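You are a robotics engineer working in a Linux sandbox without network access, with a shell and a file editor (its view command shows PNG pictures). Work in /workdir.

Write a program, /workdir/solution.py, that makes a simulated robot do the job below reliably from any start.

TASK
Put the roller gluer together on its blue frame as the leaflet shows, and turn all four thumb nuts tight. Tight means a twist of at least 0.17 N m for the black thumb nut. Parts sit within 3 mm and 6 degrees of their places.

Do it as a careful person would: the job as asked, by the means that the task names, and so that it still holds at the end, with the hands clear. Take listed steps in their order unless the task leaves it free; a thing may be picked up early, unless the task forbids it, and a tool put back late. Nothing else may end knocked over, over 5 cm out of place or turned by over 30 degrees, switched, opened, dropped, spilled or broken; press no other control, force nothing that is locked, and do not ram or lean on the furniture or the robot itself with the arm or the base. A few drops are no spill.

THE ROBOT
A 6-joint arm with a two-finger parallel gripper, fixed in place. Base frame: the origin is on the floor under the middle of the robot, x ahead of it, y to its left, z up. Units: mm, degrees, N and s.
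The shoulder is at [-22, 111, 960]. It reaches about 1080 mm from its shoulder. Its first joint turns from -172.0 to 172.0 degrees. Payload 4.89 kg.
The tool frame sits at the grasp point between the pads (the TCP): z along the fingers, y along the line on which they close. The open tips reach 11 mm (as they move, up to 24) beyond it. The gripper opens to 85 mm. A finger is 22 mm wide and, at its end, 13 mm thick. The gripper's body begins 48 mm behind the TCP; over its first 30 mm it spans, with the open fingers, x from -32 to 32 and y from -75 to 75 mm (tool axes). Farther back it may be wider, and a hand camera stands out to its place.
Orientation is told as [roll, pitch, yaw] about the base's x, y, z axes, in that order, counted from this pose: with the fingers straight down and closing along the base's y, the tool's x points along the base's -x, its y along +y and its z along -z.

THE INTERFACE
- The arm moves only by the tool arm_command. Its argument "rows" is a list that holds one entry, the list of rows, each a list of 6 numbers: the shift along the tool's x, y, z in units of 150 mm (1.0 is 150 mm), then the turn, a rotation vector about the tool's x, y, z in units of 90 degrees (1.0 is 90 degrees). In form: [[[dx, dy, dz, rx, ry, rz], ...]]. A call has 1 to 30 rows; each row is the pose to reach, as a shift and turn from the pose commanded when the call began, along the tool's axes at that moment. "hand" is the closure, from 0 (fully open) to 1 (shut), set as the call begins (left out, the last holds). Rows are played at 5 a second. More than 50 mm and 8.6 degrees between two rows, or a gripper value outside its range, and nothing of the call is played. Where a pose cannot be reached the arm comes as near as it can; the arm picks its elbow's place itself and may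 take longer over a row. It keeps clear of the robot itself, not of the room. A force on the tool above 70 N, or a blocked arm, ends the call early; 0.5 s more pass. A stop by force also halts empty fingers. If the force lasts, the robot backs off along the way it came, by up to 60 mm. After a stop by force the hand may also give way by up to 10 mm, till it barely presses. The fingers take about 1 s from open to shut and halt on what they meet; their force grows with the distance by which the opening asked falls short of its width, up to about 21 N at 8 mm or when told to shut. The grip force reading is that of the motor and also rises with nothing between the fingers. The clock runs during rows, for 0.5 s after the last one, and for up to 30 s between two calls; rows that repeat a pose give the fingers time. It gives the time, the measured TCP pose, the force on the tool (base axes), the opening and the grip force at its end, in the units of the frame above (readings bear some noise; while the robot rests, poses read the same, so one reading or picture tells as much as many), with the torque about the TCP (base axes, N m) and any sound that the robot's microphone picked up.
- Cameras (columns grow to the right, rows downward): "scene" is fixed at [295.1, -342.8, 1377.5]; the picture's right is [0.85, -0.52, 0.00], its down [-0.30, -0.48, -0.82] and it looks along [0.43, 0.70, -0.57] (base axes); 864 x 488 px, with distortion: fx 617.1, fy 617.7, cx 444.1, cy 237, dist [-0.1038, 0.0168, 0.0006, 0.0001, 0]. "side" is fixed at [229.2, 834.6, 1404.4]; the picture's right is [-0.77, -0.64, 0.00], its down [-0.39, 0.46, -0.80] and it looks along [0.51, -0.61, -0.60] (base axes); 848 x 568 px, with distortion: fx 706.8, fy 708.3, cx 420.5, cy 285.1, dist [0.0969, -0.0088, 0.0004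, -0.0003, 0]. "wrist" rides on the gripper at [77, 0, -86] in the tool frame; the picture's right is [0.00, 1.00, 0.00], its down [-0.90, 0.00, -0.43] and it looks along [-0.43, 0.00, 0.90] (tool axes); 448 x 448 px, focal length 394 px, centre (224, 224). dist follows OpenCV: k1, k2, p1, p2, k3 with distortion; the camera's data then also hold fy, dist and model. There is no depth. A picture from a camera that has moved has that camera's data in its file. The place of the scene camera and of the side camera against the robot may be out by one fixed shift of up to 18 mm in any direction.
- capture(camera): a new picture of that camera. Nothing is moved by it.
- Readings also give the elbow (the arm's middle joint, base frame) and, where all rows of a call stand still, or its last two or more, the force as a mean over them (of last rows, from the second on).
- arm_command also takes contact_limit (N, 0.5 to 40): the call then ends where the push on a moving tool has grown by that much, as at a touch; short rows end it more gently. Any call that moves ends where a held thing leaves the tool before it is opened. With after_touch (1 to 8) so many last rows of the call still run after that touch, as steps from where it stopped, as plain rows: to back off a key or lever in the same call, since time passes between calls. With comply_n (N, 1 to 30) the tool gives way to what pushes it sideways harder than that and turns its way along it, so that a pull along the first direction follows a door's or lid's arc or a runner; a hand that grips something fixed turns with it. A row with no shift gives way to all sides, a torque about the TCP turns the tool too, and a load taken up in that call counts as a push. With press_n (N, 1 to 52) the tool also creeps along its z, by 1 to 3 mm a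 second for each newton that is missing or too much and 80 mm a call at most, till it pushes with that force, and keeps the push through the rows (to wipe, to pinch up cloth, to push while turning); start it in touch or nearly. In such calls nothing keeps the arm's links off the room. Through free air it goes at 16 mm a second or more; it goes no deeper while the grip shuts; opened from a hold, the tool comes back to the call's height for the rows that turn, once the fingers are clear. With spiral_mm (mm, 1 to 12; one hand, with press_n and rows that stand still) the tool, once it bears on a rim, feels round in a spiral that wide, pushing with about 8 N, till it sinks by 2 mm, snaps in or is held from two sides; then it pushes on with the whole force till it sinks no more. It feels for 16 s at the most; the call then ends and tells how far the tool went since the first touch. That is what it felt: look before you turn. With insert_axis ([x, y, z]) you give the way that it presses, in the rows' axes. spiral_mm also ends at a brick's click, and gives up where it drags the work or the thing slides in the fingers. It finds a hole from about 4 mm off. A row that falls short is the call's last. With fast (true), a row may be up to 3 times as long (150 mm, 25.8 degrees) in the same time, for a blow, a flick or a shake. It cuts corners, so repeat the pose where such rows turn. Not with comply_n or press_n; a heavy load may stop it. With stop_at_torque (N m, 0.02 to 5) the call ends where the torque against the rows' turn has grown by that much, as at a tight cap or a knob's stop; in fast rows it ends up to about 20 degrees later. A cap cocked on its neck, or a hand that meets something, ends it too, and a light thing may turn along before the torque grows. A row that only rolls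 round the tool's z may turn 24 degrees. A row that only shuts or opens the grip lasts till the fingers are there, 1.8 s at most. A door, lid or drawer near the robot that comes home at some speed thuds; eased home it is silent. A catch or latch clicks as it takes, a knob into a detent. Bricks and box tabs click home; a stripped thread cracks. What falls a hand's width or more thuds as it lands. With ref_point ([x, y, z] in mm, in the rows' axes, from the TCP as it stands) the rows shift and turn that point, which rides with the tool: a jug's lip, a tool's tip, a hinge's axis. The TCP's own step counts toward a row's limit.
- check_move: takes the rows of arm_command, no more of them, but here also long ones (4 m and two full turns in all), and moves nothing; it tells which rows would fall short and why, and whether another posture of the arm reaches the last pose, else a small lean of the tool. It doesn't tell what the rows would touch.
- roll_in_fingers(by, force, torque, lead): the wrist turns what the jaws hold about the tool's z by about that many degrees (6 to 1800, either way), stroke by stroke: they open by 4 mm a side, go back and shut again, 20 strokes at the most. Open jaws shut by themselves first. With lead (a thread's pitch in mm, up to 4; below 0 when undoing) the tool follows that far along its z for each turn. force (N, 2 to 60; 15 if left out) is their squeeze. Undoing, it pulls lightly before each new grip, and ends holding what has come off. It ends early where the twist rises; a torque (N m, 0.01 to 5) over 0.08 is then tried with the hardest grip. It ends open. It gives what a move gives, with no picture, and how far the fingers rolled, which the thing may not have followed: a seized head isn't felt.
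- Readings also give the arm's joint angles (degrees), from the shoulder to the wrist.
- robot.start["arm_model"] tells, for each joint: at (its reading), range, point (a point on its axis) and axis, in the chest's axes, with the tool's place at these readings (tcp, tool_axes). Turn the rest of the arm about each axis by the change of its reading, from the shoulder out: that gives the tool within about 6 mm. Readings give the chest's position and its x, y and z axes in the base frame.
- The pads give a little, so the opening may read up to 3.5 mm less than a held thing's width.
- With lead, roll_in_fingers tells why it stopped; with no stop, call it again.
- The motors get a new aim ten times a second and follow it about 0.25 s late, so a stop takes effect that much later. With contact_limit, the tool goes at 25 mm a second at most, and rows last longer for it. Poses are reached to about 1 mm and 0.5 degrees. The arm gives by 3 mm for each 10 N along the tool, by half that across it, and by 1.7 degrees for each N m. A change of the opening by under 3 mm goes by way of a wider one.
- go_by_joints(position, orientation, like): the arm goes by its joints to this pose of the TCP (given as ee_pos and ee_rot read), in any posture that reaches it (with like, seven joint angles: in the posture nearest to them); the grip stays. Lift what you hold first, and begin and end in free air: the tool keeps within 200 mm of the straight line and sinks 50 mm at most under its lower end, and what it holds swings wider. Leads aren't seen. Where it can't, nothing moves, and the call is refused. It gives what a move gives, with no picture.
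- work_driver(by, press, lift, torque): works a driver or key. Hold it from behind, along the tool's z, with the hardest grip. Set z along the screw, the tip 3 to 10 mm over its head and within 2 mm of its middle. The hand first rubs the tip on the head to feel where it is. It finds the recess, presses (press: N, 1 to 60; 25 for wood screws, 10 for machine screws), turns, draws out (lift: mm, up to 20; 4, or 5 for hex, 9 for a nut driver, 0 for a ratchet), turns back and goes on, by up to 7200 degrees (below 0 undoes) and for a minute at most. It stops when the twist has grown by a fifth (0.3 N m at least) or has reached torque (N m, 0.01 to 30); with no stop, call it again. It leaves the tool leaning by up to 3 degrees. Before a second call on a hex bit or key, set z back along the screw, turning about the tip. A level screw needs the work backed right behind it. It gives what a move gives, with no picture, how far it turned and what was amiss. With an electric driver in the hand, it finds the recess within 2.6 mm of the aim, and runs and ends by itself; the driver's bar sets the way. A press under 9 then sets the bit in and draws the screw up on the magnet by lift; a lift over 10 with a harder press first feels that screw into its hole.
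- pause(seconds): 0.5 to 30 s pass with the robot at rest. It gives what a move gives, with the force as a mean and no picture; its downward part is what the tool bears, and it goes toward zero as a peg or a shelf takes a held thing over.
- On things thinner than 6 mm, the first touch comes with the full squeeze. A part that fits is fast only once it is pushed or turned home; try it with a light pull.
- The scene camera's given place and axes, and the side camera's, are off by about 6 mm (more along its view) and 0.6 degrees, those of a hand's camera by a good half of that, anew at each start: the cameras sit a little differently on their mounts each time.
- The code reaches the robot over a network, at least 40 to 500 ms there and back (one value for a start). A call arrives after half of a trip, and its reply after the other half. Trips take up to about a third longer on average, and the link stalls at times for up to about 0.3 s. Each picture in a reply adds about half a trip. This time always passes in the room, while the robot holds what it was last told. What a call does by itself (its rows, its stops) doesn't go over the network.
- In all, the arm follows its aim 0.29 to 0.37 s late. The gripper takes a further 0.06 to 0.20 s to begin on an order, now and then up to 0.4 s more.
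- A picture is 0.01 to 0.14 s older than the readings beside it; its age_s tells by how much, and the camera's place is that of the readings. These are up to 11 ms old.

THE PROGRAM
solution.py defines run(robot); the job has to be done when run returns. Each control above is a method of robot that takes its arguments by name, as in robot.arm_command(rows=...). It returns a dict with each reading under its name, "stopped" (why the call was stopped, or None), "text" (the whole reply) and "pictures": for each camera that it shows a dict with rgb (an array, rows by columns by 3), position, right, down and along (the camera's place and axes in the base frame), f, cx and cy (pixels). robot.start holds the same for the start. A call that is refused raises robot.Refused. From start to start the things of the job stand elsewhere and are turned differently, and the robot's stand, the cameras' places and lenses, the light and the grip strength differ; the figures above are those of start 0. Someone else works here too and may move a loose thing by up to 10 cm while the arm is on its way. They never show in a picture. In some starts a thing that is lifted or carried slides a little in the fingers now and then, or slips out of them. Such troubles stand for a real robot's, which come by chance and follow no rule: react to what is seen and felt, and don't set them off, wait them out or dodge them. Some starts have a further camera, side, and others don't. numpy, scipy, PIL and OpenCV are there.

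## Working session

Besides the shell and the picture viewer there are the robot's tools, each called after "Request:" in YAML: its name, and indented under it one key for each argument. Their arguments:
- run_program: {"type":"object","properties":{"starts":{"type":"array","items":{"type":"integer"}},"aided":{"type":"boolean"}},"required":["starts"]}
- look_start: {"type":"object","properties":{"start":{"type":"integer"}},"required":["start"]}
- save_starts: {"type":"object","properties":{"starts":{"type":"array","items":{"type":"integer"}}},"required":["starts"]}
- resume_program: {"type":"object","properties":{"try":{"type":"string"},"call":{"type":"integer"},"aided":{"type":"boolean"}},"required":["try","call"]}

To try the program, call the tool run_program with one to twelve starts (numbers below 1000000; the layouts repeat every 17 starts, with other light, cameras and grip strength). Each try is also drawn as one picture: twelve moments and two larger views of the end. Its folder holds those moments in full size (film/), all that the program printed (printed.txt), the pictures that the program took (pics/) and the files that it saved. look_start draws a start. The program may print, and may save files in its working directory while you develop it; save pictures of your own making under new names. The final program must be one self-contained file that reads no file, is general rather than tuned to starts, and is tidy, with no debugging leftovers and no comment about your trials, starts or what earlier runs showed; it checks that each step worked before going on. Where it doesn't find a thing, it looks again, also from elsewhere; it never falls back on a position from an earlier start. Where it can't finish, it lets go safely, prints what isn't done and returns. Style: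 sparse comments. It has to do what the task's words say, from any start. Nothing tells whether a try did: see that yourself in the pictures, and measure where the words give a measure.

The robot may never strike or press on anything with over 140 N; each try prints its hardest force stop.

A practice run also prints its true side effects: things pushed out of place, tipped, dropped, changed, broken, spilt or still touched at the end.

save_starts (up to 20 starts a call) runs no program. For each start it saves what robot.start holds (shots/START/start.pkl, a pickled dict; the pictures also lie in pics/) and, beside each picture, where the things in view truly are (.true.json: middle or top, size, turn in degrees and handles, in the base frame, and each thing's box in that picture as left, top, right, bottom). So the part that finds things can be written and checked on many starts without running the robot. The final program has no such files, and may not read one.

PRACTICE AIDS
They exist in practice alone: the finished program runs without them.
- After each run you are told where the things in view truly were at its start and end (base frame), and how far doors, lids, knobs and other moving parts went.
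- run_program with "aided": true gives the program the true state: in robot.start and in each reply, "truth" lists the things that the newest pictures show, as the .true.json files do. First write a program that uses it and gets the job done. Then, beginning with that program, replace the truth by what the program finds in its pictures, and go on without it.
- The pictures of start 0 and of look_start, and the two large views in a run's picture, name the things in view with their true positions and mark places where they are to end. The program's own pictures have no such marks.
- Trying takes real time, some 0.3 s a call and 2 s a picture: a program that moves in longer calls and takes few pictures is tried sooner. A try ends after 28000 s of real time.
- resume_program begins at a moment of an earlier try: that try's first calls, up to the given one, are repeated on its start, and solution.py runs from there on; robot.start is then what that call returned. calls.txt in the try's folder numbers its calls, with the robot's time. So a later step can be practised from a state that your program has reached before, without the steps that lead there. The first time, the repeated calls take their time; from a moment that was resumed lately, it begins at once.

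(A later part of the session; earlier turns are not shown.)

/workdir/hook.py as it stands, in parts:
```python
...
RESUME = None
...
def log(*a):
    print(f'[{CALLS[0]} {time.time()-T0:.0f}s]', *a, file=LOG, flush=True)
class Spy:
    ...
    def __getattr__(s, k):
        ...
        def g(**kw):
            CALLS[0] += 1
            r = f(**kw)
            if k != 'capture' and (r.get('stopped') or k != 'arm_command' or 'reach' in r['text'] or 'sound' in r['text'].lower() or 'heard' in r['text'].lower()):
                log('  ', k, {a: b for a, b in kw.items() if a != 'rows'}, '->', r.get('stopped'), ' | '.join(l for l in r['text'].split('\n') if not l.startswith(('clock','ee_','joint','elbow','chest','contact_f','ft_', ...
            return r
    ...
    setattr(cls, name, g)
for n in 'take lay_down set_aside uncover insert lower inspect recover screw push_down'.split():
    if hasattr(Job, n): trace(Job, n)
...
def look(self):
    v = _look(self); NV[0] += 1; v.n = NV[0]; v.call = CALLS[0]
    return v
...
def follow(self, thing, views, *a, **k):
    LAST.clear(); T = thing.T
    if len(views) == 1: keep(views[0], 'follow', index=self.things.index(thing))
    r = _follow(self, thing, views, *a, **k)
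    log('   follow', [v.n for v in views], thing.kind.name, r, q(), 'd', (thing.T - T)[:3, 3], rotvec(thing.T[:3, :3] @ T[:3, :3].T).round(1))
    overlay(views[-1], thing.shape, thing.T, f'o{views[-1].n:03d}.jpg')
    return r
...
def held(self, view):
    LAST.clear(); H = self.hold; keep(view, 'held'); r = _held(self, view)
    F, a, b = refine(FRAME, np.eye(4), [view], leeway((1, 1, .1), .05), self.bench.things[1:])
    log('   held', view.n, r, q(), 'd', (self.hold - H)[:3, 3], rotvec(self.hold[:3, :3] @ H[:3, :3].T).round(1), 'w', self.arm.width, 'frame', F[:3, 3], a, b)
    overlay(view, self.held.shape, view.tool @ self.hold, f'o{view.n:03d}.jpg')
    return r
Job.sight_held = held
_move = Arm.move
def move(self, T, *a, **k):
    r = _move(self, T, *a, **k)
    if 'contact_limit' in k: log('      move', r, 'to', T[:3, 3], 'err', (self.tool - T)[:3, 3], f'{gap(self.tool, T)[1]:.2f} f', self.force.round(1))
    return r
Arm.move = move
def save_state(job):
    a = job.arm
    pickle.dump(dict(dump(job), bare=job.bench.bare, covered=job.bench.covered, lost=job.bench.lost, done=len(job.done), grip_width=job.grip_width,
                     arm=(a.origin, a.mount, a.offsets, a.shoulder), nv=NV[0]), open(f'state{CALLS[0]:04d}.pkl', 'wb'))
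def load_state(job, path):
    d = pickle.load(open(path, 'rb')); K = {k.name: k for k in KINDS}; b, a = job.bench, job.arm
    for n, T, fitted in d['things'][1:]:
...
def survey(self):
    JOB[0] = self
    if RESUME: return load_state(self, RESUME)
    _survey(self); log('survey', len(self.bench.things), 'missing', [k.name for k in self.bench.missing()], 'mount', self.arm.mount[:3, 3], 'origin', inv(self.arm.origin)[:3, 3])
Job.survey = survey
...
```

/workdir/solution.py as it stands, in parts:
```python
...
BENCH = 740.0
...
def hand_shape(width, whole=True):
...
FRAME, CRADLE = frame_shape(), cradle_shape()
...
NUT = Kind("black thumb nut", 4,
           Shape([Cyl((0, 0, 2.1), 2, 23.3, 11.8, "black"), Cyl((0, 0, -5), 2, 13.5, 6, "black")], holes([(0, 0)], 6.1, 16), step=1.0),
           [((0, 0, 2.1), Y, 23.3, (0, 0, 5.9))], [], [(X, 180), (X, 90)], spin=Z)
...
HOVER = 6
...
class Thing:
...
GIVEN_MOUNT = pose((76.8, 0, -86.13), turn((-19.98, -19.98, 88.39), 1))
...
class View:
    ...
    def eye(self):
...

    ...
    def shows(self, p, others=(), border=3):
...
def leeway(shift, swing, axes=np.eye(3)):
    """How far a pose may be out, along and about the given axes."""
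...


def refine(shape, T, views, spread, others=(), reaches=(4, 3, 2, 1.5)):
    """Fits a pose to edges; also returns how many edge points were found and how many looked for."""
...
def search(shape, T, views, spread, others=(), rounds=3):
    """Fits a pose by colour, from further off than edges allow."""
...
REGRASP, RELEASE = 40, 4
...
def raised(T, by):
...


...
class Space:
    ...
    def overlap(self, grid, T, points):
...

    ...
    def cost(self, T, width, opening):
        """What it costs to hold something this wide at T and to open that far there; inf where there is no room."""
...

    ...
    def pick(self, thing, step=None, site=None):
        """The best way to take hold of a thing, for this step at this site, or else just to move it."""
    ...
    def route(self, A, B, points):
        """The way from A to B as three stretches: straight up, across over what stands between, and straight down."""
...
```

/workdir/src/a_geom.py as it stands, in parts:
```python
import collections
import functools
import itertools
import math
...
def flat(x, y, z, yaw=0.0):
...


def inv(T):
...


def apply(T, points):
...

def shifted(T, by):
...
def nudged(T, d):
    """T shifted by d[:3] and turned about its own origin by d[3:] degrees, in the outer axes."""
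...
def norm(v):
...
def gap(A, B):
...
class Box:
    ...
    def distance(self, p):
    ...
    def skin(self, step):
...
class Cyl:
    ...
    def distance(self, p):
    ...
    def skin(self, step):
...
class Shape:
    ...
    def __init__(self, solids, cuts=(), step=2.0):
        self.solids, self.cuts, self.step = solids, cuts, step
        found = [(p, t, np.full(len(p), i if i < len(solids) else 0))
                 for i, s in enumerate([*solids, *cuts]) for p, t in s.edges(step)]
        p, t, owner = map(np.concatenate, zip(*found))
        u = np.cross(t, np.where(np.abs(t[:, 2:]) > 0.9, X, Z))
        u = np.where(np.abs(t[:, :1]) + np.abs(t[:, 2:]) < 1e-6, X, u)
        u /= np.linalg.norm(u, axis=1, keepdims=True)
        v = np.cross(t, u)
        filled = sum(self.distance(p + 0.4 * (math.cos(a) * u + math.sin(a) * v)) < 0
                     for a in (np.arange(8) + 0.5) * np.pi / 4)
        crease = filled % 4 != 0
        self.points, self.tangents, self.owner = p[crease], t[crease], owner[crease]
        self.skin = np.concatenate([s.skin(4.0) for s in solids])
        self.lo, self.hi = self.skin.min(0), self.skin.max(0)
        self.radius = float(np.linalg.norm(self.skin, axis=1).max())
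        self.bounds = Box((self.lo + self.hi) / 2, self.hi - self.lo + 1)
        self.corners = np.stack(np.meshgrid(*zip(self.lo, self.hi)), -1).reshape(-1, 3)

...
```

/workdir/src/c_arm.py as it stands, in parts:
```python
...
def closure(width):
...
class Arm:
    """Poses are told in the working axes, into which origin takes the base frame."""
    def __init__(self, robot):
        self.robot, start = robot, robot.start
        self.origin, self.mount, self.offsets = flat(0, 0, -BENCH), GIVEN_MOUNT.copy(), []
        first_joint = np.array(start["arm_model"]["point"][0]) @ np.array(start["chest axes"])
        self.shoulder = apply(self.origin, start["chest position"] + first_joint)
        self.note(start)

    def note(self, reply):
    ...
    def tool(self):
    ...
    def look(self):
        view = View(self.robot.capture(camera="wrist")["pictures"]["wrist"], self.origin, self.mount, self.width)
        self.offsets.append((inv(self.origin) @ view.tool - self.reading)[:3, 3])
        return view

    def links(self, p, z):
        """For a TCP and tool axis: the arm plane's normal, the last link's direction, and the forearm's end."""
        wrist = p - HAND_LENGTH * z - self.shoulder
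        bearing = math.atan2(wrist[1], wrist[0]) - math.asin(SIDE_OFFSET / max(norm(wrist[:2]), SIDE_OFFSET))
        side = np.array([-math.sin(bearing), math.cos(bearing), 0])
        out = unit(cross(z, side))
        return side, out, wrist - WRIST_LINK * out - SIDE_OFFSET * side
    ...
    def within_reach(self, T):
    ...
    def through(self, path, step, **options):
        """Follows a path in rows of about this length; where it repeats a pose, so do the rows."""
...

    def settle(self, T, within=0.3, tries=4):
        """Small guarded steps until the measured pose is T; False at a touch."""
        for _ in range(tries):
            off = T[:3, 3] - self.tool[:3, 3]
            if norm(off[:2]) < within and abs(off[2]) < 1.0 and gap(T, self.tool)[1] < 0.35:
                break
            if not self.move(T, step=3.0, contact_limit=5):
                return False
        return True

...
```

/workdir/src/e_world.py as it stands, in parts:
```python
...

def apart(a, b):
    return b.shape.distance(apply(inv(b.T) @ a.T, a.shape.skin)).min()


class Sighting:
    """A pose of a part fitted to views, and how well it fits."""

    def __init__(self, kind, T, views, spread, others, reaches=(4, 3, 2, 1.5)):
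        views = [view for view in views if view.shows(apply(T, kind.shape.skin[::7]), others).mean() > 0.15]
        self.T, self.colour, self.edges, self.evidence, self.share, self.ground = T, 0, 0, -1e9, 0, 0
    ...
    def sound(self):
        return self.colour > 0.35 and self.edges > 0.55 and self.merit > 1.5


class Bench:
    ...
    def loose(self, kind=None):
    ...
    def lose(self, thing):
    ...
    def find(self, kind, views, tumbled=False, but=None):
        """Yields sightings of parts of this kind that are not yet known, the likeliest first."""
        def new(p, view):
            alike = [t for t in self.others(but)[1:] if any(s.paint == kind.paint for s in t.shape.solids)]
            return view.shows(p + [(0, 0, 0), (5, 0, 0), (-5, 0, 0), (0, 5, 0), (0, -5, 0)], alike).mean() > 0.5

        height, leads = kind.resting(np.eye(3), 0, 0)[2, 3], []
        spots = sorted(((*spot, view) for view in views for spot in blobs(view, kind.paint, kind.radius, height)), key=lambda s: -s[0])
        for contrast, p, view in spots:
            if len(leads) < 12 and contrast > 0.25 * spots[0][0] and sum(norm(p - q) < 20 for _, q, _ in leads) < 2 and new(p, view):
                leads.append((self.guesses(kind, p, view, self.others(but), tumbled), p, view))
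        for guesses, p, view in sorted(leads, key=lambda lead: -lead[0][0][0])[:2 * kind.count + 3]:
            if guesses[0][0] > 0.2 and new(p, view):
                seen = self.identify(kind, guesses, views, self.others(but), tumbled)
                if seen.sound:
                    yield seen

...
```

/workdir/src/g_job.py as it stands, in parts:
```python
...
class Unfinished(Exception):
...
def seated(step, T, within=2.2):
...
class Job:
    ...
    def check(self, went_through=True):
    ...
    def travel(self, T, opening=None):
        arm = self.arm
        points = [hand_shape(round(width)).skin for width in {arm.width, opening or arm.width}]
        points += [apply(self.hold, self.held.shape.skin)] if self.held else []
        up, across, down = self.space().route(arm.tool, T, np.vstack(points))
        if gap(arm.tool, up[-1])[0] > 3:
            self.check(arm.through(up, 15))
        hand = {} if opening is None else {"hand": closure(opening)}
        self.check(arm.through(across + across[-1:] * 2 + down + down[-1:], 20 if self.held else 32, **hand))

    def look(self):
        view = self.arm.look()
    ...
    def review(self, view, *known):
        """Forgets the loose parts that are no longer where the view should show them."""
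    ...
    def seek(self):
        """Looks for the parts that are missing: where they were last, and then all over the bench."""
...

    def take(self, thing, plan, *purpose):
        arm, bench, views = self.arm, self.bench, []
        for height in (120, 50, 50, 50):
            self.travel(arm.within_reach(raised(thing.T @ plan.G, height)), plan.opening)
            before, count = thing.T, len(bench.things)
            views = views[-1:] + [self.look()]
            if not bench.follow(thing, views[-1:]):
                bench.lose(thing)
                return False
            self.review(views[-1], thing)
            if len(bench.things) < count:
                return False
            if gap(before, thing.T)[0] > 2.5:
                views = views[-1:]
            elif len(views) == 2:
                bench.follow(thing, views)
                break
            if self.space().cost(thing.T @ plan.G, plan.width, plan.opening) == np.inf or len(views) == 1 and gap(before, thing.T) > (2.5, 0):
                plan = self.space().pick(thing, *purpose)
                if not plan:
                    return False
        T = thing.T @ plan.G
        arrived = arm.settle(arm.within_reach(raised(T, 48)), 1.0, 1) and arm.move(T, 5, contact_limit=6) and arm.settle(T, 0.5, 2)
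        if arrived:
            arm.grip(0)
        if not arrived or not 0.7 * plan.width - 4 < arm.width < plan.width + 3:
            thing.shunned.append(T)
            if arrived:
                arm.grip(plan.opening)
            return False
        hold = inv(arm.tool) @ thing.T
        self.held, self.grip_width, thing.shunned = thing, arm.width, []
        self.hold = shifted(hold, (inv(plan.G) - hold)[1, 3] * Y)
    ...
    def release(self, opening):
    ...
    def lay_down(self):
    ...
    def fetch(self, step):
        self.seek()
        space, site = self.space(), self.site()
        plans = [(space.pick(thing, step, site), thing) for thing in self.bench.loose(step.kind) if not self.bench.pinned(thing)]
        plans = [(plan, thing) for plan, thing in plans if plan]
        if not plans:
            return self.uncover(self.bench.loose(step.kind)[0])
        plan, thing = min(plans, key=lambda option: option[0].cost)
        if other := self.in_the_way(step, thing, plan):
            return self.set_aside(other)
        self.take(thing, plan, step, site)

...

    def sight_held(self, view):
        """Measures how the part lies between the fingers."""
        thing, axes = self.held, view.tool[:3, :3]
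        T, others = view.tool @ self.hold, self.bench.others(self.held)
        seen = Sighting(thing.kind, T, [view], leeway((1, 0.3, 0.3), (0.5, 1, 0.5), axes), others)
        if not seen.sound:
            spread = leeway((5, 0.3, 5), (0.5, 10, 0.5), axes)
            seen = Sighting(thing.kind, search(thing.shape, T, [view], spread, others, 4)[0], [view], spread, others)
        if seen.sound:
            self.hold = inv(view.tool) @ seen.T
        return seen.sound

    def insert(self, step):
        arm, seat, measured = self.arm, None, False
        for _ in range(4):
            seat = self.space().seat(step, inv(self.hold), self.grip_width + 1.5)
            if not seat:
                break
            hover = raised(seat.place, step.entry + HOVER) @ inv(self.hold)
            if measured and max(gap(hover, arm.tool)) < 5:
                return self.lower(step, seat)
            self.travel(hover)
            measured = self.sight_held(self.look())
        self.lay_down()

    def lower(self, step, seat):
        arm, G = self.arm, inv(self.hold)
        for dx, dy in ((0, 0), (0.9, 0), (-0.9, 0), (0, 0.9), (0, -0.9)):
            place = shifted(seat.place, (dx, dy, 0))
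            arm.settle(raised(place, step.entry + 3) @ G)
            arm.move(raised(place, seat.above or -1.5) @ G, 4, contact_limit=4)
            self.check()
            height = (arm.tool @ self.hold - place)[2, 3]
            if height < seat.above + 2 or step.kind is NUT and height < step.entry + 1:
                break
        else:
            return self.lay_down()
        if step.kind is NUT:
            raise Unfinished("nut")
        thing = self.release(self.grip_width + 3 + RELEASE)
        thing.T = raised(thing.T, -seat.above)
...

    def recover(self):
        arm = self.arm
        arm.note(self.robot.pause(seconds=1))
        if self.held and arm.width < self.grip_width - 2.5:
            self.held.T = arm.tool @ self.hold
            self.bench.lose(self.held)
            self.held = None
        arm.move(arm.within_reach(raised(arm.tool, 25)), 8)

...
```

```bash
cd /workdir && python - <<'E'
p='/workdir/src/c_arm.py'; s=open(p).read()
a=s.index('    def settle('); 
s=s[:a]+'''    def align(self, T):
        """Comes to T exactly. The arm ignores very small steps, so each correction goes by way of a pose a little off."""
        for _ in range(4):
            if not self.play([nudged(T, np.array([0, 0, 4.5, 0, 0, 1.4])), T, T], contact_limit=5):
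                return False
            if norm((T - self.tool)[:2, 3]) < 0.33 and gap(T, self.tool)[1] < 0.3:
                break
        return True

    def feel(self, press, radius):
        """Presses straight down and circles until what is held sinks in."""
        axis = [float(v) for v in -self.tool[2, :3]]
        self.note(self.robot.arm_command(rows=[[[0.0] * 6] * 2], press_n=press, spiral_mm=radius, insert_axis=axis))

    def grip(self, width):
        self.play([self.tool] * 2, hand=closure(width))
'''
s=s.replace('''        self.offsets.append((inv(self.origin) @ view.tool - self.reading)[:3, 3])
        return view
''','''        self.offsets.append((inv(self.origin) @ view.tool - self.reading)[:3, 3])
        self.view = view
        return view

    def would_show(self, T, points, others):
        view = copy.copy(self.view)
        view.tool = T
        return view.shows(points, others, border=12).mean()
''')
s=s.replace("self.origin, self.mount, self.offsets = flat(0, 0, -BENCH), GIVEN_MOUNT.copy(), []","self.origin, self.mount, self.offsets, self.view = flat(0, 0, -BENCH), GIVEN_MOUNT.copy(), [], None")
open(p,'w').write(s)
p='/workdir/src/a_geom.py'; s=open(p).read()
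s=s.replace("import collections\n","import collections\nimport copy\n")
s=s.replace('''        self.skin = np.concatenate([s.skin(4.0) for s in solids])
''','''        skin = np.concatenate([s.skin(4.0) for s in solids])
        self.skin = skin[self.distance(skin) < 0.005]
''')
open(p,'w').write(s)
p='/workdir/src/e_world.py'; s=open(p).read()
s=s.replace('''def apart(a, b):
    return b.shape.distance(apply(inv(b.T) @ a.T, a.shape.skin)).min()
''','''def apart(a, b):
    return b.shape.distance(apply(inv(b.T) @ a.T, a.shape.skin)).min()


def possible(thing, others):
    """Whether a thing could lie there: borne by something, and sunk into nothing."""
    near = [other for other in others if norm((other.T - thing.T)[:3, 3]) < other.shape.radius + thing.shape.radius + 5]
    return -3.5 < min([apply(thing.T, thing.shape.skin)[:, 2].min()] + [apart(thing, other) for other in near]) < 4
''')
s=s.replace('''        return self.colour > 0.35 and self.edges > 0.55 and self.merit > 1.5
''','''        return self.colour > 0.35 and self.edges > 0.55 and self.merit > 1.5 or self.colour > 0.1 and self.edges > 0.88
''')
s=s.replace("                if seen.sound:\n                    yield seen","                if seen.sound and possible(Thing(kind.shape, seen.T), self.others(but)):\n                    yield seen")
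open(p,'w').write(s)
p='/workdir/src/g_job.py'; s=open(p).read()
a=s.index('    def take(self'); b=s.index('        if arrived:\n            arm.grip(0)')
s=s[:a]+'''    def take(self, thing, plan, *purpose):
        arm, bench = self.arm, self.bench
        for _ in range(4):
            above = arm.within_reach(raised(thing.T @ plan.G, 70))
            self.travel(above, plan.opening)
            count, view = len(bench.things), self.look()
            if not bench.follow(thing, [view]):
                bench.lose(thing)
            self.review(view, thing)
            if len(bench.things) < count:
                return False
            T = thing.T @ plan.G
            if self.space().cost(T, plan.width, plan.opening) == np.inf:
                plan = self.space().pick(thing, *purpose)
                if not plan:
                    return False
            elif max(gap(above, arm.within_reach(raised(T, 70)))) < 3:
                break
        T = thing.T @ plan.G
        arrived = arm.through([arm.within_reach(raised(T, height)) for height in (55, 30)] + [T, T], 8, contact_limit=6)
'''+s[b:]
a=s.index('    def sight_held('); b=s.index('    def recover(')
s=s[:a]+'''    def sight_held(self, view):
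        """Measures how the part lies between the fingers."""
        kind, axes = self.held.kind, view.tool[:3, :3]
        T, others = view.tool @ self.hold, self.bench.others(self.held)
        seen = Sighting(kind, T, [view], leeway((2, 0.3, 2), (0.3, 2, 0.3), axes), others)
        if not seen.sound or seen.merit < 1.85:
            spread = leeway((5, 0.3, 5), (0.3, 10, 0.3), axes)
            seen = max(seen, Sighting(kind, search(kind.shape, T, [view], spread, others, 4)[0], [view], spread, others), key=lambda s: s.merit)
        if not seen.sound:
            return False
        if abs((seen.T - T)[2, 3]) < 1 and gap(seen.T, T)[1] < 1.6:
            seen = Sighting(kind, shifted(T, (seen.T - T)[:3, 3] * (1, 1, 0)), [view], leeway((1, 1, 0), 0), others)
        self.hold = inv(view.tool) @ seen.T
        return True

    def insert(self, step):
        arm, shift, failures = self.arm, None, 0
        for _ in range(8):
            seat = self.space().seat(step, inv(self.hold), self.grip_width + 1)
            if not seat or failures > 2:
                break
            hover = raised(seat.place, step.entry + HOVER) @ inv(self.hold)
            if shift is not None and max(gap(hover, arm.tool)) < 5:
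                if self.lower(step, shifted(seat.place, shift), seat.above):
                    return self.let_go(step, seat)
                failures += 1
            self.travel(hover)
            view = self.look()
            F = refine(FRAME, np.eye(4), [view], leeway((0.5, 0.5, 0), 0), self.bench.things[1:], (2, 1.5))[0]
            shift = np.clip(F[:3, 3], -1, 1) if self.sight_held(view) else None
        self.lay_down()

    def lower(self, step, place, above):
        """Lowers the part from just over the frame until it is home, feeling for the way in if it catches."""
        arm, G = self.arm, inv(self.hold)
        depth = step.entry + 1.5 if step.kind is NUT else above + 2.2

        def descend(start):
            arm.move(raised(start, (raised(place, above or -2.5) @ G - start)[2, 3]), 5, contact_limit=5)
            self.check()
            return (arm.tool @ self.hold - place)[2, 3] < depth

        arm.align(raised(place, step.entry + 2.5) @ G)
        if descend(place @ G):
            return True
        arm.feel(5, 2.5)
        self.check()
        return (arm.tool @ self.hold - place)[2, 3] < step.entry - 1.5 and descend(arm.tool)

    def let_go(self, step, seat):
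        if step.kind is NUT:
            raise Unfinished("nut")
        thing = self.release(self.grip_width + 1 + RELEASE)
        thing.T = seat.place
        self.inspect(step, thing)

    def inspect(self, step, thing):
        arm, others = self.arm, self.bench.others(thing)
        points, space = apply(thing.T, thing.shape.skin[::5]), self.space()
        options = [arm.within_reach(shifted(arm.tool, 65 * Z + arm.tool[:3, :2] @ (x, y))) for x in (0, -30) for y in (0, 50, -50)]
        options = [raised(T, max(space.overlap(space.easy, T, hand_shape(60).skin) + 12, 0)) for T in options]
        options.sort(key=lambda T: gap(T, arm.tool)[0] / 400 - arm.would_show(T, points, others))
        for T in options[:2]:
            self.travel(T, max(arm.width, 60))
            if self.bench.follow(thing, [self.look()], free=True):
                return self.accept(step, thing)
        self.bench.lose(thing)

    def accept(self, step, thing):
        if seated(step, thing.T):
            thing.T, thing.fitted = step.goal, True
            self.done.append(step)
        return thing.fitted

'''+s[b:]
s=s.replace('''        self.seek()
        space, site''','''        self.seek()
        if step.kind is not NUT and any(self.accept(step, thing) for thing in self.bench.loose(step.kind)):
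            return None
        space, site''')
s=s.replace("20 if self.held else 32","30 if self.held else 42")
s=s.replace('''        up, across, down = self.space().route(arm.tool, T, np.vstack(points))
        if gap(arm.tool, up[-1])[0] > 3:
            self.check(arm.through(up, 15))
        hand = {} if opening is None else {"hand": closure(opening)}
        self.check(arm.through(across + across[-1:] * 2 + down + down[-1:], 30 if self.held else 42, **hand))
''','''        up, across, down = self.space().route(arm.tool, T, np.vstack(points))
        if gap(arm.tool, up[-1])[0] > 3:
            self.check(arm.through(up, 20))
        hand = {} if opening is None else {"hand": closure(opening)}
        down = across[-1:] + down if gap(across[-1], T)[0] > 3 else []
        self.check(arm.through(across + down + [T, T], 30 if self.held else 42, **hand))
''')
open(p,'w').write(s)
p='/workdir/hook.py'; s=open(p).read()
s=s.replace("inspect recover","inspect accept recover")
a=s.index('_move = Arm.move'); b=s.index('def save_state')
s=s[:a]+'''_play = Arm.play
def play(self, poses, **k):
    r = _play(self, poses, **k); T = poses[-1]
    if 'contact_limit' in k: log('      play', r, 'to', T[:3, 3], 'err', (self.tool - T)[:3, 3], f'{gap(self.tool, T)[1]:.2f} f', self.force.round(1))
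    return r
Arm.play = play
PROBE = False
_lower = Job.lower
def lower(self, step, place, above):
    r = _lower(self, step, place, above); arm = self.arm
    log('      at', (arm.tool @ self.hold - place)[:3, 3], 'shift', (place - step.goal)[:3, 3])
    if r and PROBE and step.kind is not NUT:
        A = arm.tool; B = raised(A, 2); out = []
        for d in ((1.5, 0, 0), (-1.5, 0, 0), (0, 1.5, 0), (0, -1.5, 0)):
            arm.play([raised(B, 1.5), shifted(B, d), shifted(B, d)]); arm.note(self.robot.pause(seconds=.5))
            out.append(f'{(arm.tool @ self.hold - place)[:2, 3]} f{arm.force[:2].round(1)}')
        log('      probe', *out); arm.play([raised(B, 2), A, A], contact_limit=5)
    return r
Job.lower = lower
'''+s[b:]
s=s.replace("if k != 'capture' and (r.get('stopped') or k != 'arm_command'","if k not in ('capture', 'pause') and (r.get('stopped') and 'as was asked' not in r['stopped'] or k != 'arm_command' or 'spiral_mm' in kw")
s=s.replace("    if RESUME: return load_state(self, RESUME)","    if RESUME:\n        load_state(self, RESUME); self.arm.note(self.robot.pause(seconds=.5)); self.arm.look(); return")
s=s.replace("r.get('stopped'), ' | '.join","' | '.join")
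open(p,'w').write(s)
E
echo "PROBE=True" > exp1.py; python build.py hook.py exp1.py; python -m pyflakes solution.py 2>/dev/null | head
```

```text
1630 lines
```

Request:
run_program:
  starts: [1]
  aided: true

```text
start 1: the program ran to its end; ended at 696 s after 366 calls; force stops 0; side effects: gluer nut is still touched; picture: runs/015_start1/film.png
truly, at the start (base frame, mm): brass lower bearing middle [562.0, 389.0, 750.0], turned 176.0 degrees; brass lower bearing middle [499.0, 216.0, 750.0], turned -163.0 degrees; white middle bearing middle [468.0, 33.0, 760.0], turned -24.0 degrees; white middle bearing middle [634.0, 419.0, 760.0], turned 172.0 degrees; red top bearing middle [537.0, 309.0, 750.0], turned 66.0 degrees; red top bearing middle [478.0, 404.0, 750.0], turned -114.0 degrees; orange glue pan middle [767.0, 371.0, 752.0], turned 78.0 degrees; brass glue roller middle [738.0, 171.0, 776.0], turned -90.0 degrees; green press roller middle [603.0, 46.0, 756.0], turned -170.0 degrees; silver bridge plate middle [713.0, -55.0, 753.0], turned 2.0 degrees; yellow rubber buffer middle [800.0, 248.0, 745.0], turned 141.0 degrees; yellow rubber buffer middle [579.0, 253.0, 745.0], turned 57.0 degrees; cream feed plate middle [754.0, 52.0, 745.0], turned 82.0 degrees; purple guide bar middle [652.0, 334.0, 747.0], turned -132.0 degrees; black thumb nut middle [446.0, 272.0, 748.0], turned 149.0 degrees; black thumb nut middle [475.0, -62.0, 748.0], turned -58.0 degrees
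truly, at the end (base frame, mm): brass lower bearing middle [575.0, 207.0, 774.0], turned -90.0 degrees; brass lower bearing middle [575.0, 103.0, 774.0], turned -91.0 degrees; white middle bearing middle [575.0, 207.0, 805.0], turned 89.0 degrees; white middle bearing middle [575.0, 103.0, 805.0], turned -90.0 degrees; red top bearing middle [575.0, 207.0, 836.0], turned 90.0 degrees; red top bearing middle [575.0, 103.0, 836.0], turned -90.0 degrees; orange glue pan middle [576.0, 155.0, 764.0], turned 90.0 degrees; brass glue roller middle [575.0, 141.0, 785.0], turned -91.0 degrees; green press roller middle [575.0, 155.0, 825.0], turned -90.0 degrees; silver bridge plate middle [574.0, 156.0, 859.0], turned 90.0 degrees; yellow rubber buffer middle [555.0, 207.0, 859.0], turned 172.0 degrees; yellow rubber buffer middle [594.0, 103.0, 859.0], turned 112.0 degrees; cream feed plate middle [754.0, 52.0, 745.0], turned 82.0 degrees; purple guide bar middle [652.0, 334.0, 747.0], turned -132.0 degrees; black thumb nut middle [446.0, 272.0, 748.0], turned 149.0 degrees; black thumb nut middle [475.0, -62.0, 748.0], turned -58.0 degrees
Not finished: nut
done 12 calls 366 837s
```

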